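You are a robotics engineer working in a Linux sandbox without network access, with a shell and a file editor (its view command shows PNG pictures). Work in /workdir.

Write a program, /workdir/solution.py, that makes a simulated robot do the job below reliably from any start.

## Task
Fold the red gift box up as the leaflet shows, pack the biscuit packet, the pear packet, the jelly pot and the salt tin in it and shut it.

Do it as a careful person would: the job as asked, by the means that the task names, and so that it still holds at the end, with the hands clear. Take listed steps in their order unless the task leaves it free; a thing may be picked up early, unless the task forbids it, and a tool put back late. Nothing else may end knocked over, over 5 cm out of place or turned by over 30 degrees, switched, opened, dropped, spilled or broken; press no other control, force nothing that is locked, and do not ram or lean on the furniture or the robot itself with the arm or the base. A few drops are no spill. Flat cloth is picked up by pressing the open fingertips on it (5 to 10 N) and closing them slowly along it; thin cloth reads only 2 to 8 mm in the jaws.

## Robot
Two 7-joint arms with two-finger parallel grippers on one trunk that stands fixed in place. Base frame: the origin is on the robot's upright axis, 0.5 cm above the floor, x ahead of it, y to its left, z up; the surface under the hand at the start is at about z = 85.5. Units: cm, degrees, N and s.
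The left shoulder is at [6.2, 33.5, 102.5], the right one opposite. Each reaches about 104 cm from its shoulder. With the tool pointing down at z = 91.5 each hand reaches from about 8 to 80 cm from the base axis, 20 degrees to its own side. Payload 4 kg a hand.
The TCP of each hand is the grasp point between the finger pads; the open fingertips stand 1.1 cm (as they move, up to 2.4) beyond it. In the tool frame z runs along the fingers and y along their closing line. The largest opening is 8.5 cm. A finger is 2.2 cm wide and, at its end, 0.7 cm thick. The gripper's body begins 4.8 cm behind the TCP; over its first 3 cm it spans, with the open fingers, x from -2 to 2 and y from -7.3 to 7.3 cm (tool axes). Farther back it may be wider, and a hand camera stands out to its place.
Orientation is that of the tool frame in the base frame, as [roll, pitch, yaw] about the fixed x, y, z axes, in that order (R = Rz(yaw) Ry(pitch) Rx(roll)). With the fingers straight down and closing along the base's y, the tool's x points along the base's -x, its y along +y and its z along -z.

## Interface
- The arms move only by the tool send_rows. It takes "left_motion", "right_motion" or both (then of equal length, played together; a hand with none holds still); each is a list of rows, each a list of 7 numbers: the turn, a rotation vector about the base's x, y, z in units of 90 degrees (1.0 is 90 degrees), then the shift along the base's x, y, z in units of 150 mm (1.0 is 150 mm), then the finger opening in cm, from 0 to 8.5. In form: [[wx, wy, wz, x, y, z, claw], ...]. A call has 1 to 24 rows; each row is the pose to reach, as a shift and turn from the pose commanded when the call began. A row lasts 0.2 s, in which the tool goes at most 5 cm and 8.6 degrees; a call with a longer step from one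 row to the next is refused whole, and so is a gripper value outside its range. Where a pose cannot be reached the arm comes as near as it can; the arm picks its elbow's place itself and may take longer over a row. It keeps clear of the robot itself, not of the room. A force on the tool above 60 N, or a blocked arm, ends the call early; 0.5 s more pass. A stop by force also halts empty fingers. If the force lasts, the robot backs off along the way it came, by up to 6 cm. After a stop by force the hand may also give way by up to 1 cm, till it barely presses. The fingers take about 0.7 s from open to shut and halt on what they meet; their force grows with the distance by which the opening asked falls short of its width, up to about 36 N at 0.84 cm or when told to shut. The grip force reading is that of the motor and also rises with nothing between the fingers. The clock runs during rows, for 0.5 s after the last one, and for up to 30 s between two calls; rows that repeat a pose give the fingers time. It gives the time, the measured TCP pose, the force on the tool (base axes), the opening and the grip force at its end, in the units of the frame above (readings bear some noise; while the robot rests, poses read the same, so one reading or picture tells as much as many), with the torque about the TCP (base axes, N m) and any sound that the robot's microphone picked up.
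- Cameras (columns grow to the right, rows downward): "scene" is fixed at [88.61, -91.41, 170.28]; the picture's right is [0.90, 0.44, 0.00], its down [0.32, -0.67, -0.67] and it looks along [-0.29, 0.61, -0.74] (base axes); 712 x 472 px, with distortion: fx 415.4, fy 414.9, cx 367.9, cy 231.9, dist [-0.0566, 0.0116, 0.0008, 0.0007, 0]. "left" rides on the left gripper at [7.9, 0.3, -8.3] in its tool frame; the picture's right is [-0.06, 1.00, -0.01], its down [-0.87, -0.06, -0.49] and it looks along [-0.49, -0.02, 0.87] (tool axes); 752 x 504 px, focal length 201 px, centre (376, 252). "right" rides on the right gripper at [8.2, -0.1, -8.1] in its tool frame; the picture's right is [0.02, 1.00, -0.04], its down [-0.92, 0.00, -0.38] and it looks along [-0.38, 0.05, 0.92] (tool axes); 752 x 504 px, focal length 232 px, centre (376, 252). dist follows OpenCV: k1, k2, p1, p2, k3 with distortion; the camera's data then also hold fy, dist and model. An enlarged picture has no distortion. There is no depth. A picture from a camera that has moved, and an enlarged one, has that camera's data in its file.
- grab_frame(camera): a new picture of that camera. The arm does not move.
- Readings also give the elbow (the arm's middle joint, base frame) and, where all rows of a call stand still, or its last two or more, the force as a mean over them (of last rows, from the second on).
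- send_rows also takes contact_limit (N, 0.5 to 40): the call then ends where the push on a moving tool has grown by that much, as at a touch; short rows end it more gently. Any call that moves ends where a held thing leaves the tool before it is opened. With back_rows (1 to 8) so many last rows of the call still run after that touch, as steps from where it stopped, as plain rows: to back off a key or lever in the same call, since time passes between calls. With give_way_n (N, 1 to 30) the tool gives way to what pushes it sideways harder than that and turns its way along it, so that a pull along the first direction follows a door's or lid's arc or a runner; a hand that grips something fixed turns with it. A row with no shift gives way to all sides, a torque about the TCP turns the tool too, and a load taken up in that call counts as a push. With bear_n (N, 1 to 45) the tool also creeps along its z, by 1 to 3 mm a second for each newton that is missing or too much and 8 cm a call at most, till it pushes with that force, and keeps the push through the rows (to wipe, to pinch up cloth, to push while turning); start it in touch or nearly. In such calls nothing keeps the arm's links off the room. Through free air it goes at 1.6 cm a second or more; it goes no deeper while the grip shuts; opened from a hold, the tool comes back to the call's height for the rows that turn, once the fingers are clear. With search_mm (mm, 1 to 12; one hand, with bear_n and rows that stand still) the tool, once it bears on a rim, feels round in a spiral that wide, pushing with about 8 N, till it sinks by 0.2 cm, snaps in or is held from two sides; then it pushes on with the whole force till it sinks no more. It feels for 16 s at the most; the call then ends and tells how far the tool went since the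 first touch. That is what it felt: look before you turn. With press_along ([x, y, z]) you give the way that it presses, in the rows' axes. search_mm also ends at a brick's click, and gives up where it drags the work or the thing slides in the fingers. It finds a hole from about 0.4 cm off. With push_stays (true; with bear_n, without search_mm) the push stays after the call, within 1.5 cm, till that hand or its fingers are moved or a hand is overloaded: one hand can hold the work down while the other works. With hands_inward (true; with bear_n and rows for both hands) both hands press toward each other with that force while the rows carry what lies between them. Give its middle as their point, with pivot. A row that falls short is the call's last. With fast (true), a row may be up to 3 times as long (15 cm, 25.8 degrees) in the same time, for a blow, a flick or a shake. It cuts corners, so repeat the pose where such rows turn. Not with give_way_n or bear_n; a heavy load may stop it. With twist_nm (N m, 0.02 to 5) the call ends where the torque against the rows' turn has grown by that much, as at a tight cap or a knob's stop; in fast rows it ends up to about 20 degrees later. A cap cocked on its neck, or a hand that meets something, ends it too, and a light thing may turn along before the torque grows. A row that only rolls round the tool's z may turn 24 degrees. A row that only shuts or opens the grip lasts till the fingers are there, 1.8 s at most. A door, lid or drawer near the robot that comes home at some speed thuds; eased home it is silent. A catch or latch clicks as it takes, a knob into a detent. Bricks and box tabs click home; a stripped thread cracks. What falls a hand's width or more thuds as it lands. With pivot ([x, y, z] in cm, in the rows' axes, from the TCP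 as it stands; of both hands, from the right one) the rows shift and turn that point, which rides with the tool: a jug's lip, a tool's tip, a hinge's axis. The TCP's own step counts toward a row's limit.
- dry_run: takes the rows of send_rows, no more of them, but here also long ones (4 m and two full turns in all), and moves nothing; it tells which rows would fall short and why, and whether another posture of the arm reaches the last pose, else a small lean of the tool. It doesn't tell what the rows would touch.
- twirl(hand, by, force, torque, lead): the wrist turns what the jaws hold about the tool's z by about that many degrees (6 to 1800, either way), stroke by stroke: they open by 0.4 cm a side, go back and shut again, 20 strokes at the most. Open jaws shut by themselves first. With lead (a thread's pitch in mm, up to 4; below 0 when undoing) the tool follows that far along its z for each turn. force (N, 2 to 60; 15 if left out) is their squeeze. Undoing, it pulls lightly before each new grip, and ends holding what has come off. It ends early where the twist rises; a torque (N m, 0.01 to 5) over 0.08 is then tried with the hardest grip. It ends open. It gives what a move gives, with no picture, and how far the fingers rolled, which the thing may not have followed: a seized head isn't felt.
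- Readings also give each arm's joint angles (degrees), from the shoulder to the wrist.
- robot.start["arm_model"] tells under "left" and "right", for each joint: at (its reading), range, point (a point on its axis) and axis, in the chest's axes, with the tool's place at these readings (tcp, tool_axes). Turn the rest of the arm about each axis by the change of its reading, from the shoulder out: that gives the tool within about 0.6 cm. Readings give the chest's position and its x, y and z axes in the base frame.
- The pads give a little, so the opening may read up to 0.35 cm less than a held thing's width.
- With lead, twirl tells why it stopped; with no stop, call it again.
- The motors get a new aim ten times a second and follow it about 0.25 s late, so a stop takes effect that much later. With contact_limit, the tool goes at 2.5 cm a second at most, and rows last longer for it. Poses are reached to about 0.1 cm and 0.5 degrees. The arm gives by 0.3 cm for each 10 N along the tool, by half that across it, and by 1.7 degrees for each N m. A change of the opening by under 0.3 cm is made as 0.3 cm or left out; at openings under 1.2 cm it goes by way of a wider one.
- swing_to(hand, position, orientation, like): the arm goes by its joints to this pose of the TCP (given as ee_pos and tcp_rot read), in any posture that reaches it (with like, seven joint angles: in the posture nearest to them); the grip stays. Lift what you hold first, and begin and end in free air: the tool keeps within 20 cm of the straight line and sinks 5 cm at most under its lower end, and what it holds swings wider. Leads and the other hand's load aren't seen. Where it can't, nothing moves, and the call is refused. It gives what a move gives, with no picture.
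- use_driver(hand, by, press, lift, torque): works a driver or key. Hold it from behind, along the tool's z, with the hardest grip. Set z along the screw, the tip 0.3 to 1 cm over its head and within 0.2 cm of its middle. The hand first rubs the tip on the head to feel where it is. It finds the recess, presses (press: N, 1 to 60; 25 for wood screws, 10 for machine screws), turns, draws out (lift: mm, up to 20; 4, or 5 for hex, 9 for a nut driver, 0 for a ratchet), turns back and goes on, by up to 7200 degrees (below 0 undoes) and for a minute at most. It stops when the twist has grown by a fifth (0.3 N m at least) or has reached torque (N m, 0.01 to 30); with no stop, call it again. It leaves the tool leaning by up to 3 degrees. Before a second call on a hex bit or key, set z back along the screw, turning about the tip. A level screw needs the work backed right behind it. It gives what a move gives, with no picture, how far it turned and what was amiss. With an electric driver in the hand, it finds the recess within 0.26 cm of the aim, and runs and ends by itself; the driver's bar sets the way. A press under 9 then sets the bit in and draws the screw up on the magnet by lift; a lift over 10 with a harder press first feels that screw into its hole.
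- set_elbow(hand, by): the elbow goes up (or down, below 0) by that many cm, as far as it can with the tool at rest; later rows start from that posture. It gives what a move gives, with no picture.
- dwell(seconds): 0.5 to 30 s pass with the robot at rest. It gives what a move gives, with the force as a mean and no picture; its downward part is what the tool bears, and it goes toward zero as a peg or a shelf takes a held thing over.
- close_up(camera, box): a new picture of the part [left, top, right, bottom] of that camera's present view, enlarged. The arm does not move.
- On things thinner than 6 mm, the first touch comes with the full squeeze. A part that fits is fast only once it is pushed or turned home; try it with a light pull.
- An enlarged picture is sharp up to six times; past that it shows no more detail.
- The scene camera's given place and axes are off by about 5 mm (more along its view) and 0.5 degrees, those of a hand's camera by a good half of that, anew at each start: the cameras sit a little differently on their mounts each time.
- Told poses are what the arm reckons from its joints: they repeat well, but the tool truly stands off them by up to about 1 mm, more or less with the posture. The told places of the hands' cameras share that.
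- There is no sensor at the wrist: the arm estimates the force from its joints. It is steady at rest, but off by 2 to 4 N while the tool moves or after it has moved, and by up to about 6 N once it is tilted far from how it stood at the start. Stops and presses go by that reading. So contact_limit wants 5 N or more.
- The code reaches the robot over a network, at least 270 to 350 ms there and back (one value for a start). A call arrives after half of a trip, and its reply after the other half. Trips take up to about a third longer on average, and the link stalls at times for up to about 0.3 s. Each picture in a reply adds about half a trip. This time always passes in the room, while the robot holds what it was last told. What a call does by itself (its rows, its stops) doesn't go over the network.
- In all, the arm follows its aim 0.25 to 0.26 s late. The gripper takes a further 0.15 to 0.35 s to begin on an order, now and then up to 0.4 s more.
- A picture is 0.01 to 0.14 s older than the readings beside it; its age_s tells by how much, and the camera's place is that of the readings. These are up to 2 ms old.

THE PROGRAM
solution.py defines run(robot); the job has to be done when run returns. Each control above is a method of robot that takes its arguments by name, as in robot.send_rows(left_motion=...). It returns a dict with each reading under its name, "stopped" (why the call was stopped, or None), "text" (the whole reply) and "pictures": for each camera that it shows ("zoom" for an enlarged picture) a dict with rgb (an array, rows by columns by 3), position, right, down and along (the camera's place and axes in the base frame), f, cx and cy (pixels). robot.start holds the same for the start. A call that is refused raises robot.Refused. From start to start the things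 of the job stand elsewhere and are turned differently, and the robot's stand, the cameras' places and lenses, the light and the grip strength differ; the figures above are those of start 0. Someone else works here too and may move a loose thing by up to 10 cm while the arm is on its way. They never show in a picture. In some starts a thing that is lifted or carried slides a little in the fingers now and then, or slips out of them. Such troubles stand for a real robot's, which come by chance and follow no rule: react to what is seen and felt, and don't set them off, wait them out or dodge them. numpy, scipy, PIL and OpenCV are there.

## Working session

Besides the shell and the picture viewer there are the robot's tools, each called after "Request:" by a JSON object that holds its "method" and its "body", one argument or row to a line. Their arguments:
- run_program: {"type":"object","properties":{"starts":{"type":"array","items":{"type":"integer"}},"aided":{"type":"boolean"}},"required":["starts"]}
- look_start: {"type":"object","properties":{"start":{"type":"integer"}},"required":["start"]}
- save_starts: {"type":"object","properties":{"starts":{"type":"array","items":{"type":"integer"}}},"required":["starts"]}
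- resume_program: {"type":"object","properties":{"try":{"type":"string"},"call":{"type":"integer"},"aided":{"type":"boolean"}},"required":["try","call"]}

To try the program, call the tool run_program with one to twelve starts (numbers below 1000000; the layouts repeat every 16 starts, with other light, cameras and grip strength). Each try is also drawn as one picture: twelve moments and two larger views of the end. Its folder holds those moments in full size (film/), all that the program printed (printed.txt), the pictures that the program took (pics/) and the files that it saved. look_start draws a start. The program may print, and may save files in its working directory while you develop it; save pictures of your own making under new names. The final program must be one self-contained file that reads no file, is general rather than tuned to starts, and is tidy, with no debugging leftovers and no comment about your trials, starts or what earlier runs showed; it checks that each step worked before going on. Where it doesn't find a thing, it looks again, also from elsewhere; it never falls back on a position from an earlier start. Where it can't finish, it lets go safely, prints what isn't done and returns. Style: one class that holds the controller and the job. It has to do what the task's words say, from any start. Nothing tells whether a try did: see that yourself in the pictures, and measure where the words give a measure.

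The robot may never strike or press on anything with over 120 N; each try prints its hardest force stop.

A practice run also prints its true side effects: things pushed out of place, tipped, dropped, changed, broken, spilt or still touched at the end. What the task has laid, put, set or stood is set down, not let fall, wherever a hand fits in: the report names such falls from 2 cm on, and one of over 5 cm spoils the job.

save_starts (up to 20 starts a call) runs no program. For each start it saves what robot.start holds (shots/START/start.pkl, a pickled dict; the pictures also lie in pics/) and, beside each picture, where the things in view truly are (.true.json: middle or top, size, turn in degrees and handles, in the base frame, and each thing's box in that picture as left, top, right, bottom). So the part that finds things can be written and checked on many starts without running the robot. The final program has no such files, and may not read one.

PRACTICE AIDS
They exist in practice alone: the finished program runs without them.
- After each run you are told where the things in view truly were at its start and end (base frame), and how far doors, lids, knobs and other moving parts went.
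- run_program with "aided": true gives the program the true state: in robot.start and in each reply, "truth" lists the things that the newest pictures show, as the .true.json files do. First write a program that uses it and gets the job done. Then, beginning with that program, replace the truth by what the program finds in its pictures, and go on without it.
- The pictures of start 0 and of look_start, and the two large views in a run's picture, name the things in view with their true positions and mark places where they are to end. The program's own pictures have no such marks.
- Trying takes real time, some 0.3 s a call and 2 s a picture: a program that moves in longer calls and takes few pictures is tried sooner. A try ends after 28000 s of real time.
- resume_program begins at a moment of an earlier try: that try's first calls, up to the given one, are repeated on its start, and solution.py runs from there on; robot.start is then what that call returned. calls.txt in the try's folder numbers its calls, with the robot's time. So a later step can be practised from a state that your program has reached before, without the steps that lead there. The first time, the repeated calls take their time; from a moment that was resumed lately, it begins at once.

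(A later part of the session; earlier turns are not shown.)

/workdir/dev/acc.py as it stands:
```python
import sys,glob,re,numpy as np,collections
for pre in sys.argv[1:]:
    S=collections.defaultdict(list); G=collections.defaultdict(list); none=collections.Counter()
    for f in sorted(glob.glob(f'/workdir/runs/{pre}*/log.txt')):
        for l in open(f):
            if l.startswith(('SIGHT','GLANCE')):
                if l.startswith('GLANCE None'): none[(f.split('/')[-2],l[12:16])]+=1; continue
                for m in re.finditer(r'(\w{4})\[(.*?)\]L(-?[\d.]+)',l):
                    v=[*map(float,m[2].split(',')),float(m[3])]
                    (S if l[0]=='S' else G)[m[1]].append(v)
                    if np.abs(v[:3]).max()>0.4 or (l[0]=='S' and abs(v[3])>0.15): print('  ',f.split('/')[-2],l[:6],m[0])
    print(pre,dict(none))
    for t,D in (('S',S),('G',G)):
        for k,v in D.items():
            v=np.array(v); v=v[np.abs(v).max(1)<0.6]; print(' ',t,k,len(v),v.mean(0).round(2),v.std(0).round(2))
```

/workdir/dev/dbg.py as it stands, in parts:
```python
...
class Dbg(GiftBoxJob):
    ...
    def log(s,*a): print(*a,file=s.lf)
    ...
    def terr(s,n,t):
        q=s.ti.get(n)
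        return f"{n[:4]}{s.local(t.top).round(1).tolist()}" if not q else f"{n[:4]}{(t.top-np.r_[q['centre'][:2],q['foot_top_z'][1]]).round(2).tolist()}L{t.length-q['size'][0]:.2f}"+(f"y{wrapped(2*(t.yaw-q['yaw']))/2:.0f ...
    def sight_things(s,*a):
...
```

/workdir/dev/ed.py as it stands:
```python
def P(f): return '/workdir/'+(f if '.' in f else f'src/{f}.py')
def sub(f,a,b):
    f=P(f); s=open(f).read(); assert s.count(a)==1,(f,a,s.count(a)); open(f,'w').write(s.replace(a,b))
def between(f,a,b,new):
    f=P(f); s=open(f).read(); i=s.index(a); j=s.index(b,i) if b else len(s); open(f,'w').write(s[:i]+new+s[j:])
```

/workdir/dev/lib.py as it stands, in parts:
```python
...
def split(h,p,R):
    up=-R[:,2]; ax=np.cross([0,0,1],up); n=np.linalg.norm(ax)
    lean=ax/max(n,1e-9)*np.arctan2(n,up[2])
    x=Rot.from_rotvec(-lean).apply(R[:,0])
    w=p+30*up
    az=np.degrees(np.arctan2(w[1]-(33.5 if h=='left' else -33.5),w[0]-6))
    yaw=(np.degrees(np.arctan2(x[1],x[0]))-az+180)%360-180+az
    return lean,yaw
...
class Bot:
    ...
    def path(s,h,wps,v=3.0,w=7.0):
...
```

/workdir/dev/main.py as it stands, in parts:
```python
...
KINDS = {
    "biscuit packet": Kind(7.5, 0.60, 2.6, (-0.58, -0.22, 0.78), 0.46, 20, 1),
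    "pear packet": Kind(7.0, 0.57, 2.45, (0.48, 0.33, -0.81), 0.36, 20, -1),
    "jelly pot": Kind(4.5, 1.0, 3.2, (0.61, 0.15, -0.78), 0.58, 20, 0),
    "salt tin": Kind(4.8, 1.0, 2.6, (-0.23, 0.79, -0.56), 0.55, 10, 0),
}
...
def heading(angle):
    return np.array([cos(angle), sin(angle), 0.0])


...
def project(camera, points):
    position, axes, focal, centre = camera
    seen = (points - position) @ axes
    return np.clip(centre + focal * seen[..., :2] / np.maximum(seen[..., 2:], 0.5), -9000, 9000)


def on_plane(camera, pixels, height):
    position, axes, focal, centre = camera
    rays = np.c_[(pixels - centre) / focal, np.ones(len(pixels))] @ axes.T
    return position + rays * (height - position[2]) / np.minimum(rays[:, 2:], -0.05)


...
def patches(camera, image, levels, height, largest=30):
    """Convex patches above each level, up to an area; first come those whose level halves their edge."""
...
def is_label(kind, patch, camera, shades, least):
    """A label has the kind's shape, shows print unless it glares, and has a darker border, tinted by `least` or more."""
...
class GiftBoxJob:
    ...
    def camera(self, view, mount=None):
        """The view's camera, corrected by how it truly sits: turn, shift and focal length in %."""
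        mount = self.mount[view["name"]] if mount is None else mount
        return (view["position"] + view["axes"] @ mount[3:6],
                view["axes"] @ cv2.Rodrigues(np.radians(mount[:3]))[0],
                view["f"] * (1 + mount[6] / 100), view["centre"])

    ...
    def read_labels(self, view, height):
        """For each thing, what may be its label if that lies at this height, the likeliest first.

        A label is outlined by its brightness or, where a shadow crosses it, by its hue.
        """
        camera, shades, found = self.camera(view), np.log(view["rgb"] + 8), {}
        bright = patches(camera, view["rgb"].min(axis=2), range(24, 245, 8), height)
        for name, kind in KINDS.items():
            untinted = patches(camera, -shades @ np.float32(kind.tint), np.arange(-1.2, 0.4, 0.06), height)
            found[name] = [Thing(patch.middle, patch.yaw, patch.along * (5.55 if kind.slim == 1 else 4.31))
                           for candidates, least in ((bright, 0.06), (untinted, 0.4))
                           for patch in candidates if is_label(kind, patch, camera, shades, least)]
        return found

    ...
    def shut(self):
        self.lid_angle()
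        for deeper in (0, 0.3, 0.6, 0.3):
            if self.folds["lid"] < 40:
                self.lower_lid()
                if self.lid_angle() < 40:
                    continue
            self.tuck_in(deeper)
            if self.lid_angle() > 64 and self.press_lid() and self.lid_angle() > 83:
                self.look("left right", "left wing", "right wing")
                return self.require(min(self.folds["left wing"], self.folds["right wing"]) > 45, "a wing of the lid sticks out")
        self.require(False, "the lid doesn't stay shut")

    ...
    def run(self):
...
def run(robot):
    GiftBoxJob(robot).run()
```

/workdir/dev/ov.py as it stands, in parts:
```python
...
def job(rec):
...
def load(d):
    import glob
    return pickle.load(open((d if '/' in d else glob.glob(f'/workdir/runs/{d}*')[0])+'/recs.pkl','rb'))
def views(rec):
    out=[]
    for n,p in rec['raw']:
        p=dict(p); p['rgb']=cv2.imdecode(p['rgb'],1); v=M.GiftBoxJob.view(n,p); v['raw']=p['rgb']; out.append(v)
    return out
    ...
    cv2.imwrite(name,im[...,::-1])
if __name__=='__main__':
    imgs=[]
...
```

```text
truly, at the start (base frame, cm): red gift box middle [48.5, -25.3, 86.4], turned -78.0 degrees; biscuit packet middle [52.4, 16.2, 88.9], turned -85.0 degrees; red gift box inside top [48.9, -25.2, 86.5], turned -78.0 degrees; pear packet middle [47.9, 9.3, 88.6], turned -4.0 degrees; jelly pot middle [39.1, 12.5, 89.1], turned 19.0 degrees; salt tin middle [42.2, 20.6, 88.8], turned -7.0 degrees; serving board middle [48.0, 14.4, 86.9], turned -116.0 degrees; juice glass middle [64.6, 6.0, 90.5], turned 111.0 degrees; red gift box left inner wall middle [44.5, -6.5, 86.4], turned to 0.0 degrees (shut 90.0, open 0.0); juice glass middle [67.6, 15.0, 90.5], turned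 95.0 degrees; red gift box left front ear middle [37.3, -14.9, 86.4], turned to -0.0 degrees (shut 90.0, open 0.0); red gift box left wall top middle [45.2, -9.5, 86.4], turned to 0.0 degrees (shut 90.0, open 0.0); raclette cheese slice middle [50.3, 38.5, 87.1]; raclette cheese slice middle [42.7, 39.4, 87.1]; cheese plate middle [46.5, 39.0, 86.7], turned 83.0 degrees; red gift box left outer wall middle [45.8, -12.6, 86.4], turned to 0.0 degrees (shut 90.0, open 0.0)
truly, at the end (base frame, cm): red gift box middle [48.1, -16.5, 86.4], turned -82.0 degrees; biscuit packet middle [47.7, -10.5, 87.9], turned -173.0 degrees; red gift box inside top [48.5, -16.5, 86.5], turned -82.0 degrees; pear packet middle [49.4, -22.9, 87.6], turned 10.0 degrees; jelly pot middle [51.1, -16.4, 88.1], turned 18.0 degrees; salt tin middle [46.2, -17.1, 87.8], turned 0.0 degrees; red gift box left wall top middle [46.7, -6.8, 92.2], turned to 93.3 degrees (shut 90.0, open 0.0); serving board middle [48.0, 14.3, 86.9], turned -116.0 degrees; red gift box left outer wall middle [46.7, -6.5, 89.3], turned to 89.6 degrees (shut 90.0, open 0.0); red gift box left lid wing middle [46.7, -7.5, 89.8], turned to 92.7 degrees (shut 90.0, open 0.0); red gift box left inner wall middle [46.7, -7.0, 89.3], turned to 86.6 degrees (shut 90.0, open 0.0); red gift box right wall top middle [49.6, -26.3, 92.2], turned to 90.2 degrees (shut 90.0, open 0.0); red gift box right lid wing middle [49.4, -25.6, 89.8], turned to 92.9 degrees (shut 90.0, open 0.0); red gift box right outer wall middle [49.6, -26.5, 89.3], turned to 89.6 degrees (shut 90.0, open 0.0); juice glass middle [64.6, 6.0, 90.5], turned 111.0 degrees; red gift box right inner wall middle [49.5, -26.1, 89.4], turned to 90.1 degrees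 (shut 90.0, open 0.0)
truly, parts that move: red gift box left inner wall turns from 90 (shut) to 0 (open) degrees: 0 at the start, 0 to 104.6 on the way, 86.6 at the end; red gift box left front ear turns from 90 (shut) to 0 (open) degrees: -0 at the start, -30.1 to 150.3 on the way, 89.5 at the end; red gift box left wall top turns from 90 (shut) to 0 (open) degrees: 0 at the start, 0 to 103.6 on the way, 93.3 at the end; red gift box left outer wall turns from 90 (shut) to 0 (open) degrees: 0 at the start, 0 to 90.4 on the way, 89.6 at the end; red gift box front wall turns from 90 (shut) to 0 (open) degrees: 0 at the start, 0 to 150.7 on the way, 89.6 at the end; red gift box left back ear turns from 90 (shut) to 0 (open) degrees: 0 at the start, 0 to 152.1 on the way, 89.6 at the end; red gift box right front ear turns from 90 (shut) to 0 (open) degrees: -0 at the start, -30.1 to 148.2 on the way, 89.5 at the end; red gift box right outer wall turns from 90 (shut) to 0 (open) degrees: 0 at the start, 0 to 90.4 on the way, 89.6 at the end
The box is folded, packed and shut.

start 217: the program ran to its end; ended at 975 s after 443 calls; force stops 0; side effects: none; picture: runs/072_start217/film.png
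truly, at the start (base frame, cm): red gift box middle [52.1, -17.2, 85.9], turned -95.0 degrees; biscuit packet middle [54.0, 11.8, 88.3], turned -38.0 degrees; red gift box inside top [52.5, -17.2, 86.0], turned -95.0 degrees; pear packet middle [62.5, 14.0, 88.2], turned -149.0 degrees; jelly pot middle [60.0, 21.8, 88.7], turned 1.0 degrees; salt tin middle [51.2, 24.5, 88.2], turned -26.0 degrees; red gift box front wall middle [43.2, -16.5, 85.9], turned to 0.0 degrees (shut 90.0, open 0.0); red gift box left front ear middle [44.3, -4.0, 85.9], turned to 0.0 degrees (shut 90.0, open 0.0); red gift box left outer wall middle [53.1, -4.2, 85.9], turned to 0.0 degrees (shut 90.0, open 0.0); red gift box right front ear middle [42.3, -29.0, 85.9], turned to 0.0 degrees (shut 90.0, open 0.0); red gift box left wall top middle [53.4, -1.1, 85.9], turned to 0.0 degrees (shut 90.0, open 0.0); red gift box right outer wall middle [51.0, -30.1, 85.9], turned to 0.0 degrees (shut 90.0, open 0.0); red gift box back wall middle [61.1, -17.9, 85.9], turned to -0.0 degrees (shut 90.0, open 0.0); red gift box left inner wall middle [53.6, 2.0, 85.9], turned to 0.0 degrees (shut 90.0, open 0.0); red gift box right wall top middle [50.8, -33.3, 85.9], turned to 0.0 degrees (shut 90.0, open 0.0); red gift box left back ear middle [61.9, -5.4, 85.9], turned to 0.0 degrees (shut 90.0, open 0.0)
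truly, at the end (base frame, cm): red gift box middle [53.0, -13.8, 85.9], turned -94.0 degrees; biscuit packet middle [53.6, -7.9, 87.3], turned -4.0 degrees; red gift box inside top [53.4, -13.8, 86.0], turned -94.0 degrees; pear packet middle [53.1, -20.3, 87.2], turned 178.0 degrees; jelly pot middle [55.8, -14.4, 87.6], turned 4.0 degrees; salt tin middle [50.7, -14.1, 87.2], turned -25.0 degrees; red gift box left wall top middle [53.6, -4.0, 91.7], turned to 90.1 degrees (shut 90.0, open 0.0); serving board middle [57.7, 17.7, 86.4], turned -177.0 degrees; red gift box left front ear middle [50.2, -3.8, 88.7], turned to 89.5 degrees (shut 90.0, open 0.0); red gift box left outer wall middle [53.6, -3.7, 88.8], turned to 89.6 degrees (shut 90.0, open 0.0); red gift box left inner wall middle [53.6, -4.2, 88.9], turned to 89.9 degrees (shut 90.0, open 0.0); red gift box left lid wing middle [53.5, -4.7, 89.3], turned to 93.6 degrees (shut 90.0, open 0.0); red gift box right wall top middle [52.3, -23.7, 91.7], turned to 89.8 degrees (shut 90.0, open 0.0); red gift box right lid wing middle [52.3, -22.8, 89.3], turned to 95.0 degrees (shut 90.0, open 0.0); red gift box right outer wall middle [52.3, -23.9, 88.8], turned to 89.6 degrees (shut 90.0, open 0.0); red gift box right inner wall middle [52.4, -23.4, 88.9], turned to 90.5 degrees (shut 90.0, open 0.0)
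truly, parts that move: red gift box front wall turns from 90 (shut) to 0 (open) degrees: 0 at the start, -2.3 to 151.6 on the way, 89.4 at the end; red gift box left front ear turns from 90 (shut) to 0 (open) degrees: 0 at the start, -34.3 to 155.3 on the way, 89.5 at the end; red gift box left outer wall turns from 90 (shut) to 0 (open) degrees: 0 at the start, -0.1 to 90.4 on the way, 89.6 at the end; red gift box right front ear turns from 90 (shut) to 0 (open) degrees: 0 at the start, -34.3 to 147.4 on the way, 89.5 at the end; red gift box left wall top turns from 90 (shut) to 0 (open) degrees: 0 at the start, 0 to 103.2 on the way, 90.1 at the end; red gift box right outer wall turns from 90 (shut) to 0 (open) degrees: 0 at the start, 0 to 90.4 on the way, 89.6 at the end; red gift box back wall turns from 90 (shut) to 0 (open) degrees: -0 at the start, -0 to 91.8 on the way, 90.5 at the end; red gift box left inner wall turns from 90 (shut) to 0 (open) degrees: 0 at the start, 0 to 106.9 on the way, 89.9 at the end
The box is folded, packed and shut.

start 219: the program ran to its end; ended at 972 s after 441 calls; force stops 0; side effects: none; picture: runs/072_start219/film.png
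truly, at the start (base frame, cm): red gift box middle [48.5, -30.5, 86.4], turned -67.0 degrees; biscuit packet middle [47.3, 15.3, 89.0], turned -75.0 degrees; red gift box inside top [48.9, -30.4, 86.5], turned -67.0 degrees; pear packet middle [49.0, 7.6, 88.8], turned 12.0 degrees; jelly pot middle [37.2, 15.0, 89.2], turned 94.0 degrees; salt tin middle [37.3, 3.6, 88.9], turned -84.0 degrees; serving board middle [42.5, 11.2, 87.0], turned -79.0 degrees; red gift box left front ear middle [35.6, -22.3, 86.4], turned to -0.0 degrees (shut 90.0, open 0.0); red gift box left outer wall middle [43.5, -18.5, 86.4], turned to 0.0 degrees (shut 90.0, open 0.0); red gift box left wall top middle [42.3, -15.6, 86.4], turned to 0.0 degrees (shut 90.0, open 0.0); red gift box front wall middle [40.2, -33.9, 86.4], turned to 0.0 degrees (shut 90.0, open 0.0); red gift box left inner wall middle [41.2, -12.8, 86.4], turned to 0.0 degrees (shut 90.0, open 0.0); juice glass middle [63.4, 12.4, 90.7], turned 99.0 degrees; red gift box left back ear middle [51.9, -15.5, 86.4], turned to 0.0 degrees (shut 90.0, open 0.0); red gift box back wall middle [56.9, -27.1, 86.4], turned to -0.0 degrees (shut 90.0, open 0.0); juice glass middle [62.0, -3.9, 90.7], turned 83.0 degrees
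truly, at the end (base frame, cm): red gift box middle [49.6, -20.7, 86.4], turned -107.0 degrees; biscuit packet middle [51.7, -15.0, 87.9], turned -18.0 degrees; red gift box inside top [50.0, -20.8, 86.5], turned -107.0 degrees; pear packet middle [48.2, -27.0, 87.8], turned -17.0 degrees; jelly pot middle [52.4, -21.8, 88.2], turned 98.0 degrees; salt tin middle [47.5, -20.3, 87.9], turned -81.0 degrees; serving board middle [42.5, 11.2, 87.0], turned -79.0 degrees; red gift box left wall top middle [52.5, -11.2, 92.2], turned to 91.5 degrees (shut 90.0, open 0.0); red gift box left front ear middle [49.3, -10.2, 89.2], turned to 89.5 degrees (shut 90.0, open 0.0); juice glass middle [62.0, -3.9, 90.7], turned 83.0 degrees; juice glass middle [63.4, 12.4, 90.7], turned 99.0 degrees; red gift box left outer wall middle [52.6, -11.0, 89.4], turned to 89.6 degrees (shut 90.0, open 0.0); red gift box left lid wing middle [52.2, -11.9, 89.9], turned to 93.6 degrees (shut 90.0, open 0.0); red gift box left inner wall middle [52.5, -11.5, 89.4], turned to 88.5 degrees (shut 90.0, open 0.0); red gift box right wall top middle [46.7, -30.1, 92.3], turned to 90.1 degrees (shut 90.0, open 0.0); red gift box right lid wing middle [46.9, -29.4, 89.9], turned to 92.1 degrees (shut 90.0, open 0.0)
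truly, parts that move: red gift box left front ear turns from 90 (shut) to 0 (open) degrees: -0 at the start, -28 to 151.2 on the way, 89.5 at the end; red gift box left outer wall turns from 90 (shut) to 0 (open) degrees: 0 at the start, 0 to 90.4 on the way, 89.6 at the end; red gift box left wall top turns from 90 (shut) to 0 (open) degrees: 0 at the start, 0 to 103.7 on the way, 91.5 at the end; red gift box front wall turns from 90 (shut) to 0 (open) degrees: 0 at the start, 0 to 150.3 on the way, 89.5 at the end; red gift box left inner wall turns from 90 (shut) to 0 (open) degrees: 0 at the start, 0 to 104.9 on the way, 88.5 at the end; red gift box left back ear turns from 90 (shut) to 0 (open) degrees: 0 at the start, 0 to 150.7 on the way, 89.5 at the end; red gift box back wall turns from 90 (shut) to 0 (open) degrees: -0 at the start, -0 to 91.8 on the way, 90.5 at the end; red gift box right front ear turns from 90 (shut) to 0 (open) degrees: -0 at the start, -28 to 149.5 on the way, 89.5 at the end
The box is folded, packed and shut.

start 220: the program ran to its end; ended at 1014 s after 480 calls; force stops 0; side effects: none; picture: runs/072_start220/film.png
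truly, at the start (base frame, cm): red gift box middle [46.3, -19.7, 86.2], turned -86.0 degrees; biscuit packet middle [40.4, 19.9, 88.7], turned 139.0 degrees; red gift box inside top [46.7, -19.7, 86.3], turned -86.0 degrees; pear packet middle [40.0, 10.1, 88.4], turned 7.0 degrees; jelly pot middle [48.8, 9.9, 89.0], turned 89.0 degrees; salt tin middle [49.5, 17.2, 88.7], turned 173.0 degrees; serving board middle [44.6, 14.1, 86.7], turned 82.0 degrees; juice glass middle [63.1, 19.8, 90.4], turned 98.0 degrees; red gift box left inner wall middle [45.1, -0.6, 86.2], turned to 0.0 degrees (shut 90.0, open 0.0); red gift box left wall top middle [45.3, -3.6, 86.2], turned to 0.0 degrees (shut 90.0, open 0.0); juice glass middle [63.2, 3.5, 90.4], turned 84.0 degrees; raclette cheese slice middle [45.6, 40.2, 86.9]; raclette cheese slice middle [38.0, 40.3, 86.9]; cheese plate middle [41.8, 40.2, 86.5], turned 90.0 degrees; red gift box left outer wall middle [45.5, -6.8, 86.2], turned to 0.0 degrees (shut 90.0, open 0.0); red gift box front wall middle [37.4, -20.3, 86.2], turned to 0.0 degrees (shut 90.0, open 0.0)
truly, at the end (base frame, cm): red gift box middle [49.9, -15.9, 86.2], turned -91.0 degrees; biscuit packet middle [50.1, -9.6, 87.7], turned 179.0 degrees; red gift box inside top [50.3, -15.9, 86.3], turned -91.0 degrees; pear packet middle [50.2, -22.0, 87.5], turned 1.0 degrees; jelly pot middle [52.9, -15.8, 88.0], turned 60.0 degrees; salt tin middle [48.2, -15.9, 87.7], turned 172.0 degrees; serving board middle [44.6, 14.1, 86.7], turned 82.0 degrees; red gift box left wall top middle [50.0, -6.0, 92.0], turned to 91.6 degrees (shut 90.0, open 0.0); red gift box left outer wall middle [50.0, -5.8, 89.1], turned to 89.6 degrees (shut 90.0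, open 0.0); red gift box left front ear middle [46.6, -6.0, 89.0], turned to 89.5 degrees (shut 90.0, open 0.0); red gift box left lid wing middle [49.9, -6.7, 89.6], turned to 92.5 degrees (shut 90.0, open 0.0); red gift box left inner wall middle [50.0, -6.3, 89.2], turned to 88.3 degrees (shut 90.0, open 0.0); red gift box right wall top middle [49.8, -25.8, 92.0], turned to 90.6 degrees (shut 90.0, open 0.0); juice glass middle [63.2, 3.5, 90.4], turned 84.0 degrees; juice glass middle [63.1, 19.8, 90.4], turned 98.0 degrees; red gift box right lid wing middle [49.7, -25.1, 89.6], turned to 92.2 degrees (shut 90.0, open 0.0)
truly, parts that move: red gift box left inner wall turns from 90 (shut) to 0 (open) degrees: 0 at the start, 0 to 104.4 on the way, 88.3 at the end; red gift box left wall top turns from 90 (shut) to 0 (open) degrees: 0 at the start, 0 to 103.5 on the way, 91.6 at the end; red gift box left outer wall turns from 90 (shut) to 0 (open) degrees: 0 at the start, 0 to 90.5 on the way, 89.6 at the end; red gift box front wall turns from 90 (shut) to 0 (open) degrees: 0 at the start, 0 to 150.2 on the way, 89.4 at the end; red gift box left front ear turns from 90 (shut) to 0 (open) degrees: -0 at the start, -27.7 to 155.1 on the way, 89.5 at the end; red gift box left back ear turns from 90 (shut) to 0 (open) degrees: 0 at the start, 0 to 151.8 on the way, 89.6 at the end; red gift box back wall turns from 90 (shut) to 0 (open) degrees: -0 at the start, -0 to 91.8 on the way, 90.5 at the end; red gift box right front ear turns from 90 (shut) to 0 (open) degrees: -0 at the start, -27.7 to 148.5 on the way, 89.5 at the end
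The box is folded, packed and shut.

start 221: the program ran to its end; ended at 1003 s after 471 calls; force stops 0; side effects: none; picture: runs/072_start221/film.png
truly, at the start (base frame, cm): red gift box middle [52.7, -26.4, 85.4], turned -99.0 degrees; biscuit packet middle [61.4, 11.3, 87.8], turned -118.0 degrees; red gift box inside top [53.1, -26.5, 85.5], turned -99.0 degrees; pear packet middle [63.5, 2.0, 87.7], turned 163.0 degrees; jelly pot middle [54.2, 9.9, 88.2], turned -23.0 degrees; salt tin middle [55.0, 4.0, 87.9], turned -147.0 degrees; red gift box front wall middle [43.8, -25.0, 85.4], turned to 0.0 degrees (shut 90.0, open 0.0); serving board middle [59.4, 7.4, 85.9], turned -88.0 degrees; red gift box left front ear middle [45.9, -12.7, 85.4], turned to -0.0 degrees (shut 90.0, open 0.0); red gift box right front ear middle [42.0, -37.4, 85.4], turned to -0.0 degrees (shut 90.0, open 0.0); red gift box left inner wall middle [55.6, -7.4, 85.4], turned to 0.0 degrees (shut 90.0, open 0.0); red gift box left outer wall middle [54.7, -13.6, 85.4], turned to 0.0 degrees (shut 90.0, open 0.0); red gift box right outer wall middle [50.7, -39.3, 85.4], turned to 0.0 degrees (shut 90.0, open 0.0); red gift box left wall top middle [55.2, -10.5, 85.4], turned to 0.0 degrees (shut 90.0, open 0.0); red gift box right wall top middle [50.2, -42.4, 85.4], turned to 0.0 degrees (shut 90.0, open 0.0); raclette cheese slice middle [50.9, 34.6, 86.1]
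truly, at the end (base frame, cm): red gift box middle [50.4, -20.3, 85.4], turned -104.0 degrees; biscuit packet middle [52.3, -14.4, 86.8], turned -17.0 degrees; red gift box inside top [50.8, -20.4, 85.5], turned -104.0 degrees; pear packet middle [49.3, -26.8, 86.7], turned 169.0 degrees; jelly pot middle [53.4, -21.5, 87.2], turned 12.0 degrees; salt tin middle [48.6, -20.3, 86.9], turned -150.0 degrees; red gift box left wall top middle [52.8, -10.8, 91.2], turned to 92.4 degrees (shut 90.0, open 0.0); serving board middle [59.4, 7.4, 85.9], turned -88.0 degrees; red gift box left front ear middle [49.5, -9.9, 88.2], turned to 89.5 degrees (shut 90.0, open 0.0); red gift box right wall top middle [48.0, -29.9, 91.2], turned to 90.7 degrees (shut 90.0, open 0.0); red gift box left outer wall middle [52.9, -10.5, 88.3], turned to 89.5 degrees (shut 90.0, open 0.0); red gift box left lid wing middle [52.6, -11.3, 88.8], turned to 90.0 degrees (shut 90.0, open 0.0); red gift box left inner wall middle [52.7, -11.0, 88.4], turned to 86.9 degrees (shut 90.0, open 0.0); red gift box right lid wing middle [48.1, -29.2, 88.8], turned to 92.1 degrees (shut 90.0, open 0.0); red gift box right outer wall middle [48.0, -30.1, 88.3], turned to 89.6 degrees (shut 90.0, open 0.0); red gift box right inner wall middle [48.1, -29.7, 88.4], turned to 89.6 degrees (shut 90.0, open 0.0)
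truly, parts that move: red gift box front wall turns from 90 (shut) to 0 (open) degrees: 0 at the start, 0 to 150.7 on the way, 89.6 at the end; red gift box left front ear turns from 90 (shut) to 0 (open) degrees: -0 at the start, -29.8 to 150.5 on the way, 89.5 at the end; red gift box right front ear turns from 90 (shut) to 0 (open) degrees: -0 at the start, -29.8 to 148 on the way, 89.5 at the end; red gift box left inner wall turns from 90 (shut) to 0 (open) degrees: 0 at the start, 0 to 94.6 on the way, 86.9 at the end; red gift box left outer wall turns from 90 (shut) to 0 (open) degrees: 0 at the start, 0 to 90.4 on the way, 89.5 at the end; red gift box right outer wall turns from 90 (shut) to 0 (open) degrees: 0 at the start, 0 to 90.4 on the way, 89.6 at the end; red gift box left wall top turns from 90 (shut) to 0 (open) degrees: 0 at the start, 0 to 103.5 on the way, 92.4 at the end; red gift box right wall top turns from 90 (shut) to 0 (open) degrees: 0 at the start, 0 to 103.9 on the way, 90.7 at the end
The box is folded, packed and shut.

start 223: the program ran to its end; ended at 1051 s after 489 calls; force stops 0; side effects: none; picture: runs/072_start223/film.png
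truly, at the start (base frame, cm): red gift box middle [57.9, -8.7, 86.6], turned -84.0 degrees; biscuit packet middle [63.3, 31.3, 89.0], turned -157.0 degrees; red gift box inside top [58.3, -8.7, 86.7], turned -84.0 degrees; pear packet middle [60.6, 23.4, 88.9], turned 138.0 degrees; jelly pot middle [51.2, 27.3, 89.4], turned 54.0 degrees; salt tin middle [53.5, 35.8, 89.1], turned -86.0 degrees; raclette cheese slice middle [47.5, 49.4, 87.3]; serving board middle [57.1, 28.9, 87.1], turned -103.0 degrees; red gift box front wall middle [49.0, -9.6, 86.6], turned to 0.0 degrees (shut 90.0, open 0.0); cheese plate middle [51.3, 49.8, 86.9], turned 95.0 degrees; red gift box left front ear middle [47.8, 2.9, 86.6], turned to -0.0 degrees (shut 90.0, open 0.0); raclette cheese slice middle [55.1, 50.1, 87.3]; red gift box right front ear middle [50.3, -22.1, 86.6], turned to -0.0 degrees (shut 90.0, open 0.0); red gift box left outer wall middle [56.6, 4.2, 86.6], turned to 0.0 degrees (shut 90.0, open 0.0); red gift box left wall top middle [56.3, 7.4, 86.6], turned to 0.0 degrees (shut 90.0, open 0.0); red gift box left inner wall middle [56.0, 10.4, 86.6], turned to 0.0 degrees (shut 90.0, open 0.0)
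truly, at the end (base frame, cm): red gift box middle [54.8, -3.3, 86.6], turned -114.0 degrees; biscuit packet middle [57.7, 2.0, 88.0], turned 155.0 degrees; red gift box inside top [55.2, -3.5, 86.7], turned -114.0 degrees; pear packet middle [52.7, -9.5, 87.9], turned 158.0 degrees; jelly pot middle [57.3, -4.9, 88.3], turned 50.0 degrees; salt tin middle [52.7, -2.8, 88.0], turned -91.0 degrees; serving board middle [57.1, 28.9, 87.1], turned -103.0 degrees; red gift box left wall top middle [58.8, 5.7, 92.4], turned to 90.8 degrees (shut 90.0, open 0.0); red gift box left front ear middle [55.7, 7.1, 89.3], turned to 89.5 degrees (shut 90.0, open 0.0); red gift box right wall top middle [50.8, -12.4, 92.4], turned to 90.2 degrees (shut 90.0, open 0.0); red gift box left outer wall middle [58.9, 5.9, 89.5], turned to 89.6 degrees (shut 90.0, open 0.0); red gift box left inner wall middle [58.7, 5.5, 89.5], turned to 89.1 degrees (shut 90.0, open 0.0); red gift box left lid wing middle [58.4, 5.0, 90.0], turned to 93.9 degrees (shut 90.0, open 0.0); red gift box right lid wing middle [51.1, -11.7, 90.0], turned to 92.4 degrees (shut 90.0, open 0.0); red gift box right outer wall middle [50.8, -12.6, 89.5], turned to 89.6 degrees (shut 90.0, open 0.0); red gift box right inner wall middle [50.9, -12.1, 89.5], turned to 90.0 degrees (shut 90.0, open 0.0)
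truly, parts that move: red gift box front wall turns from 90 (shut) to 0 (open) degrees: 0 at the start, 0 to 151.9 on the way, 89.6 at the end; red gift box left front ear turns from 90 (shut) to 0 (open) degrees: -0 at the start, -35.9 to 150.7 on the way, 89.5 at the end; red gift box right front ear turns from 90 (shut) to 0 (open) degrees: -0 at the start, -35.9 to 152.4 on the way, 89.5 at the end; red gift box left outer wall turns from 90 (shut) to 0 (open) degrees: 0 at the start, -0.1 to 90.4 on the way, 89.6 at the end; red gift box left wall top turns from 90 (shut) to 0 (open) degrees: 0 at the start, 0 to 103.6 on the way, 90.8 at the end; red gift box left inner wall turns from 90 (shut) to 0 (open) degrees: 0 at the start, 0 to 103 on the way, 89.1 at the end; red gift box right outer wall turns from 90 (shut) to 0 (open) degrees: 0 at the start, 0 to 90.4 on the way, 89.6 at the end; red gift box right wall top turns from 90 (shut) to 0 (open) degrees: 0 at the start, 0 to 103.7 on the way, 90.2 at the end
The box is folded, packed and shut.
```

```bash
cd /workdir; cp -r src src_bak8; ./sm 072 | cut -c1-420; python3 dev/acc.py 072 | cut -c1-330 | tail -22
```

```text
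072_start145 L1 n=446  82:raise_back/advance:F22 142:roll_side:STOP(left) 188:roll_side:STOP(left) 362:GLANCE None jell[-0.02,-0.08,-0.11]L0.09 391:GLANCE None salt[-0.03,-0.07,-0.12]L0.11
072_start208 L0 n=448  142:roll_side:STOP(left) 191:roll_side:STOP(left) 192:roll_side:STOP(left)
072_start212 L4 n=443  200:roll_side:STOP(left)
072_start213 L5 n=439  141:roll_side:STOP(left) 188:roll_side:STOP(left)
072_start214 L6 n=441  141:roll_side:STOP(left) 142:roll_side:STOP(left)
072_start215 L7 n=446  185:raise_side:item 415:lower_lid:STOP
072_start216 L8 n=467  379:pick/travel:item 381:GLANCE None salt[1.04,7.52,0.04]L0.02 384:GLANCE None salt[1.04,7.52,0.04]L0.02 422:GLANCE None salt[0.12,0.11,-0.01]L0.01 425:GLANCE None salt[0.12,0.11,-0.01]L0.01 467:LW46/93
072_start217 L9 n=443  149:roll_side:STOP(left)
072_start219 L11 n=441  91:lookerr[0.37,0.08,0.66]
072_start220 L12 n=480  192:roll_side:STOP(left) 285:pick/travel:item 287:GLANCE 3.0 bisc[0.02,0.02,0.08]L0.02y-0 403:put/carry:STOP(left)
072_start221 L13 n=471  31:draw_blank/press:STOP 152:roll_side:STOP(left) 153:roll_side:STOP(left) 296:pick/travel:item 299:GLANCE 3.0 bisc[-0.02,0.01,0.08]L-0.02y-0
072_start223 L15 n=489  220:roll_side:STOP(left) 247:lookerr[0.05,0.36,-1.06] 272:lookerr[0.01,-0.37,-0.01] 418:put/carry:STOP(left)
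   072_start145 SIGHT  salt[0.15, -0.07, -0.23]L0.16
   072_start145 SIGHT  salt[0.09, -0.03, -0.1]L0.39
   072_start145 SIGHT  jell[0.06, 0.0, -0.04]L0.36
   072_start214 SIGHT  jell[0.13, -0.02, -0.06]L0.20
   072_start215 SIGHT  jell[0.01, 0.0, 0.14]L0.21
   072_start221 SIGHT  jell[0.1, -0.01, -0.02]L0.21
072 {('072_start145', 'jell'): 1, ('072_start145', 'salt'): 1, ('072_start216', 'salt'): 4}
  S pear 48 [ 0.03  0.01 -0.01 -0.01] [0.06 0.06 0.08 0.04]
  S bisc 36 [ 0.   -0.02 -0.    0.04] [0.07 0.05 0.1  0.04]
  S salt 69 [ 0.   -0.    0.02  0.03] [0.07 0.05 0.1  0.06]
  S jell 53 [ 0.01 -0.    0.03  0.02] [0.06 0.05 0.09 0.08]
  G bisc 52 [ 0.   -0.04 -0.02  0.04] [0.07 0.06 0.11 0.04]
  G pear 48 [ 0.01 -0.01  0.02 -0.01] [0.07 0.05 0.08 0.03]
  G jell 47 [ 0.01 -0.01 -0.01 -0.01] [0.05 0.05 0.1  0.04]
  G salt 53 [-0.   -0.02 -0.    0.03] [0.07 0.06 0.09 0.05]
```

```bash
cd /workdir; W=170 ./lg 072_start215 166 187 | cut -c1-200; W=170 ./lg 072_start215 413 418; cat dev/show.py; python3 - <<'E'
import sys; sys.path.insert(0,'/workdir/dev')
from ov import *
R={r['n']:r for r in load('072_start216')}
T=[cv2.resize(cv2.imdecode(p['rgb'],1)[...,::-1],(500,335)) for n in (381,422,425) for _,p in R[n]['raw']]
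cv2.imwrite('/workdir/pics/m2.png',np.vstack([np.hstack(T[0::2]),np.hstack(T[1::2])]))
print([n for n in R if n>455])
E
python3 dev/ov.py 072_start216 466
```

```text
166 seat_tabs/ease l[0.9,9.8,6.5] F[1,0,4] g0.0 D48
167 seat_tabs/let_go l[-1.2,9.9,15.8] F[1,1,0] g0.0 D51 FW=89
168 hold_wall/travel l[-4.3,9.9,10.0] F[0,1,0] g2.99 D46
LOOK [-0.02, -0.19, 0.48] moved [-0.1, 0.1, 0.4] []
171 hold_wall l[-2.2,9.9,3.0] F[1,1,0] g2.99 D44
172 hold_wall/grip l[-2.2,9.8,2.9] F[2,0,0] g0.65 D44
173 hold_wall/press l[-2.3,9.8,2.8] F[3,-2,8] g0.65 D43
174 let_go/ease r[4.1,-10.0,1.1] F[-2,1,1] g0.2 D35
175 let_go/grip r[4.1,-10.1,1.1] F[-2,0,1] g2.48 D35
176 let_go r[1.6,-10.2,10.3] F[0,-2,-2] g2.48 D37
177 park/travel r[1.0,-18.0,23.9] F[0,1,-1] g0.0 D56
178 slide/ease l[-2.3,9.9,2.7] F[0,1,2] g0.65 D43
179 slide l[-3.0,21.3,2.7] F[3,-1,-1] g0.65 D36 box[-0.4,11.5,2.5]t0
180 slide/press l[-2.4,9.9,2.7] F[2,0,11] g0.68 D36
LOOK [0.12, -0.22, 0.2] moved [-0.2, 0.2, 0.2] []
183 raise_side/ease l[-2.1,9.7,2.7] F[2,-1,1] g0.68 D36 box[0.1,-0.2,0.2]t0
184 raise_side/travel r[-0.3,-20.1,16.5] F[0,-1,0] g0.0 D53 box[0.1,-0.2,0.2]t0
185 raise_side l[-2.2,10.4,2.7] F[2,-5,2] g0.68 D29 box[0.1,0.3,0.2]t22 jell[-4.9,24.1,2.7]y6t0
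186 raise_side/press l[-2.1,10.4,2.6] F[2,-5,8] g0.68 D29 box[0.2,0.3,0.2]t23
187 raise_side r[-0.3,-20.3,8.5] F[0,-1,1] g0.0 D49 box[0.2,0.3,0.2]t23
413 lower_lid r[4.7,0.0,15.7] F[2,-1,0] g0.0 D56 BW=91 LID=13
414 lower_lid r[-2.2,0.0,8.8] F[1,-1,5] g0.0 D47 LID=73 box[-0.3,0.0,-0.6]t0 bisc[0.1,6.3,1.4]y-4t0 pear[0.2,-6.6,1.3]y5t0 jell[2.7,-0.4,1.7]y40t0 salt[-2.5,-0.4,1.5]y54t
415 lower_lid r[-2.3,0.0,8.8] F[1,-1,3] g0.0 D47 box[-0.4,0.0,-0.6]t0 !STOP stopped in row 3 (right hand): the force on the tool changed by as muc
417 lower_lid r[7.0,-0.0,19.0] F[-1,-1,-2] g0.0 D60 LID=45 box[-0.4,0.0,-0.6]t0
418 park/travel r[1.9,-18.0,23.9] F[0,1,0] g0.0 D56 box[-0.4,0.0,-0.6]t0
import sys; sys.path.insert(0,'/workdir/dev')
import ov,cv2
imgs=[]
for a in sys.argv[1:]:
    if not a.isdigit(): recs=ov.load(a); continue
    r=next(r for r in recs if r['n']==int(a))
    for v in ov.views(r):
        im=v['raw'].copy(); cv2.putText(im,a,(5,20),0,0.7,(255,255,0),2); imgs.append(im)
ov.sheet(imgs)
[463, 466, 467]
```

View /workdir/pics/m2.png

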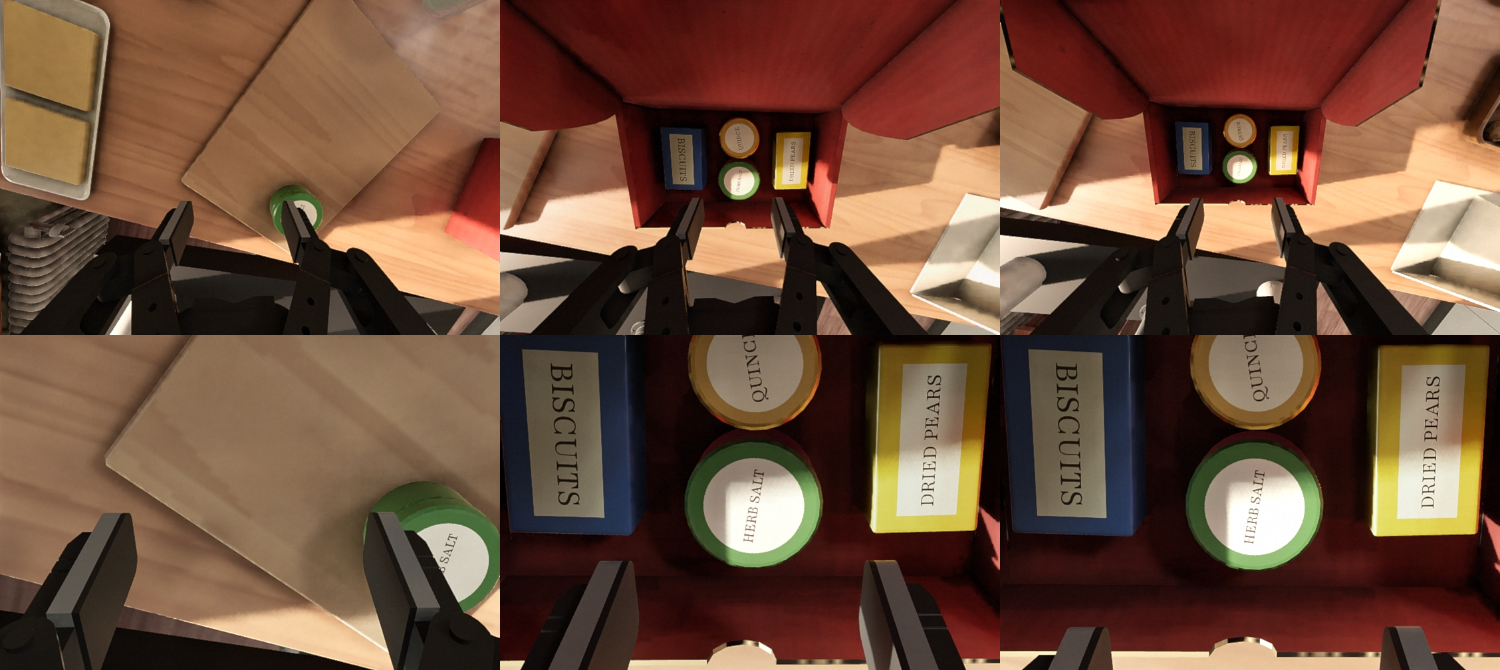

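View /workdir/pics/m.png

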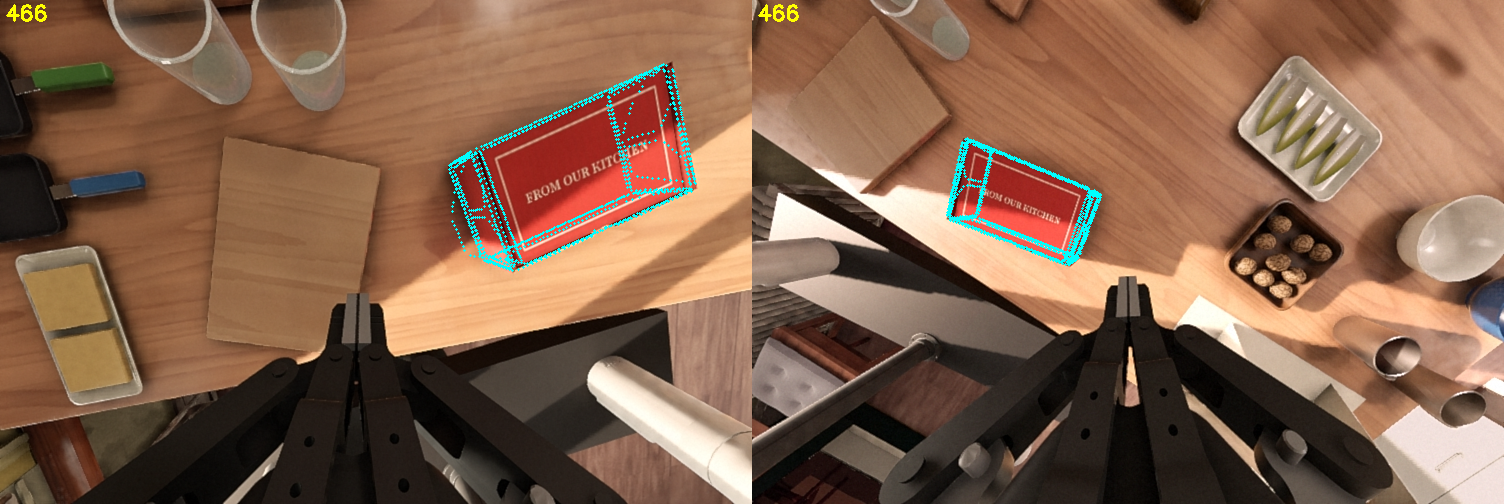

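```bash
cd /workdir; diff -r src src_bak8 && echo same; sed -n 1,25p dev/ov.py; cat > dev/t_lab4.py <<'E'
from ov import *
import glob,multiprocessing as mp,collections
LEASTS=(0.4,0.3,0.22,0.15)
def one(d):
    out=[]
    for r in load(d):
        if r['kind'] not in('sight','unmoved'): continue
        j=job(r)
        for i,v in enumerate(views(r)):
            if v['name']!='left': continue
            cam=j.camera(v); sh=np.log(v['rgb']+8); h=j.table+3.5; zoom=abs(v['centre'][0]-375.5)+abs(v['centre'][1]-251.5)>0.01
            bright=patches(cam,v['rgb'].min(axis=2),range(24,245,8),h)
            for name,kind in KINDS.items():
                if r['kind']=='unmoved' and name!=r['name'] or name not in r['ti']: continue
                t=r['ti'][name]; top=np.r_[t['centre'][:2],t['foot_top_z'][1]]; px=project(cam,top); aim=on_plane(cam,px[None],h)[0]
                ring=project(cam,top+np.array([heading(a) for a in range(0,360,45)])*t['size'][0]/2)
                inview=(ring>0).all() and (ring<[751,503]).all() and np.linalg.norm(top-cam[0])<32
                un=patches(cam,-sh@np.float32(kind.tint),np.arange(-1.2,0.4,0.06),h)
                B=[p for p in bright if is_label(kind,p,cam,sh,0.06)]; res=[]
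                for least in LEASTS:
                    c=B+[p for p in un if is_label(kind,p,cam,sh,least)]
                    c=[p for p in c if abs(p.along*(5.55 if kind.slim==1 else 4.31)/kind.length-1)<0.2]
                    res.append((any(np.linalg.norm(p.middle-aim)<0.6 for p in c),any(np.linalg.norm(p.middle-aim)>1.5 for p in c)))
                out.append((d,r['n'],i,name[:4],zoom,inview,res))
    return out
if __name__=='__main__':
    cv2.setNumThreads(1)
    ds=[d.split('/')[-1] for p in sys.argv[1:] for d in sorted(glob.glob(f'/workdir/runs/{p}*'))]
    R=sum(mp.Pool(3).map(one,ds),[]); pickle.dump(R,open('/tmp/lab4.pkl','wb'))
    for z in (False,True):
        for k in ('bisc','pear','jell','salt'):
            S=[r for r in R if r[3]==k and r[4]==z]
            print(z,k,sum(r[5] for r in S),'miss',[sum(r[5] and not r[6][i][0] for r in S) for i in range(len(LEASTS))],'false',[sum(r[6][i][1] for r in S) for i in range(len(LEASTS))])
E
cd dev; time OMP_NUM_THREADS=1 python3 t_lab4.py 071 072 | sed 's/np.int64//g'
```

```text
same
import sys,pickle,types
sys.path.insert(0,'/workdir/dev')
import main as M, numpy as np, cv2
def job(rec):
    j=M.GiftBoxJob.__new__(M.GiftBoxJob)
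    j.edges={n:M.edge_points(p[3]) for n,p in M.PANELS.items()}
    for k,v in pickle.loads(pickle.dumps(rec['state'])).items(): setattr(j,k,v)
    if not hasattr(j,'locked'):
        j.locked={'floor'}
        for h in ('left','right'):
            if j.folds[h+' lining']>80: j.locked|={'front','back'}|{f'{h} {k}' for k in ('wall','rim','lining','front ear','back ear')}; j.folds.update(front=89.,back=88.5)
    j.things={k:M.Thing(*v) for k,v in j.things.items()}
    return j
def load(d):
    import glob
    return pickle.load(open((d if '/' in d else glob.glob(f'/workdir/runs/{d}*')[0])+'/recs.pkl','rb'))
def views(rec):
    out=[]
    for n,p in rec['raw']:
        p=dict(p); p['rgb']=cv2.imdecode(p['rgb'],1); v=M.GiftBoxJob.view(n,p); v['raw']=p['rgb']; out.append(v)
    return out
def draw(j,v,box,folds,col,img=None):
    img=v['raw'].copy() if img is None else img
    cam=j.camera(v)
    for n,(t,s) in j.assemble(box,folds).items():multiprocessing.pool.RemoteTraceback: 
"""
Traceback (most recent call last):
  File "/workdir/dev/t_lab4.py", line 12, in one
    bright=patches(cam,v['rgb'].min(axis=2),range(24,245,8),h)
           ^^^^^^^
NameError: name 'patches' is not defined
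"""

The above exception was the direct cause of the following exception:

Traceback (most recent call last):
  File "/workdir/dev/t_lab4.py", line 29, in <module>
    R=sum(mp.Pool(3).map(one,ds),[]); pickle.dump(R,open('/tmp/lab4.pkl','wb'))
          ~~~~~~~~~~~~~~^^^^^^^^
NameError: name 'patches' is not defined

real	0m1.057s
user	0m1.018s
sys	0m0.443s
```

```bash
cd /workdir/dev; sed -i '1a from main import *' t_lab4.py; time OMP_NUM_THREADS=1 python3 t_lab4.py 071 072 | sed 's/np.int64//g'
```

```text
False bisc 264 miss [(3), (3), (2), (2)] false [0, 0, 1, 5]
False pear 269 miss [(0), (0), (0), (0)] false [41, 41, 41, 42]
False jell 309 miss [(25), (25), (25), (25)] false [46, 46, 46, 47]
False salt 340 miss [(18), (18), (18), (17)] false [0, 0, 0, 0]
True bisc 195 miss [(0), (0), (0), (0)] false [0, 0, 0, 0]
True pear 202 miss [(0), (0), (0), (0)] false [0, 0, 0, 0]
True jell 197 miss [(3), (0), (0), (0)] false [2, 2, 2, 2]
True salt 214 miss [(4), (3), (0), (0)] false [0, 0, 0, 0]
real	2m27.571s
user	4m44.235s
sys	0m1.492s
```

```bash
cd /workdir; python3 - <<'E'
import sys; sys.path.insert(0,'dev')
from ed import *
sub('5_pack','(untinted, 0.4)','(untinted, 0.2)')
sub('6_shut','self.folds["right wing"]) > 45','self.folds["right wing"]) > 30')
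import subprocess; subprocess.run('./build')
from ov import *
from main import *
import collections
R=pickle.load(open('/tmp/lab4.pkl','rb'))
F=[r for r in R if r[6][2][1]]
print(collections.Counter((r[0],r[3],bool(r[4])) for r in F))
T=[];seen=set()
for d,n,i,k,z,_,_ in F:
    if (d,k,z) in seen: continue
    seen.add((d,k,z)); r=next(r for r in load(d) if r['n']==n); j=job(r); v=views(r)[i]; cam=j.camera(v); name=next(x for x in KINDS if x[:4]==k); t=r['ti'][name]; h=j.table+3.5
    aim=on_plane(cam,project(cam,np.r_[t['centre'][:2],t['foot_top_z'][1]])[None],h)[0]
    c=[x for x in j.read_labels(v,h)[name] if abs(x.length/KINDS[name].length-1)<0.2 and np.linalg.norm(x.top-aim)>1.5]
    if not c: continue
    x,y=project(cam,c[0].top); s=int(cam[2]*6/np.linalg.norm(c[0].top-cam[0]))
    im=cv2.resize(cv2.getRectSubPix(v['raw'],(2*s,2*s),(float(x),float(y))),(150,150))[...,::-1].copy(); cv2.putText(im,f'{d[9:]} {k} {"Z" if z else ""}',(2,14),0,0.5,(255,0,0),2); T.append(im)
T=(T+[T[0]*0]*20)[:20]
cv2.imwrite('pics/m.png',np.vstack([np.hstack(T[:10]),np.hstack(T[10:])]))
E
```

```text
Counter({('071_start14', 'jell', False): 15, ('071_start145', 'jell', False): 15, ('072_start145', 'jell', False): 12, ('071_start194', 'pear', False): 6, ('071_start14', 'pear', False): 5, ('071_start145', 'pear', False): 5, ('071_start0', 'pear', False): 3, ('071_start109', 'pear', False): 3, ('072_start221', 'pear', False): 3, ('071_start11', 'pear', False): 2, ('071_start119', 'pear', False): 2, ('072_start208', 'jell', True): 2, ('072_start212', 'pear', False): 2, ('072_start215', 'pear', False): 2, ('072_start221', 'jell', False): 2, ('071_start0', 'jell', False): 1, ('071_start105', 'pear', False): 1, ('071_start194', 'jell', False): 1, ('071_start4', 'bisc', False): 1, ('072_start145',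 'pear', False): 1, ('072_start208', 'pear', False): 1, ('072_start214', 'pear', False): 1, ('072_start216', 'pear', False): 1, ('072_start217', 'pear', False): 1, ('072_start219', 'pear', False): 1, ('072_start223', 'pear', False): 1})
```

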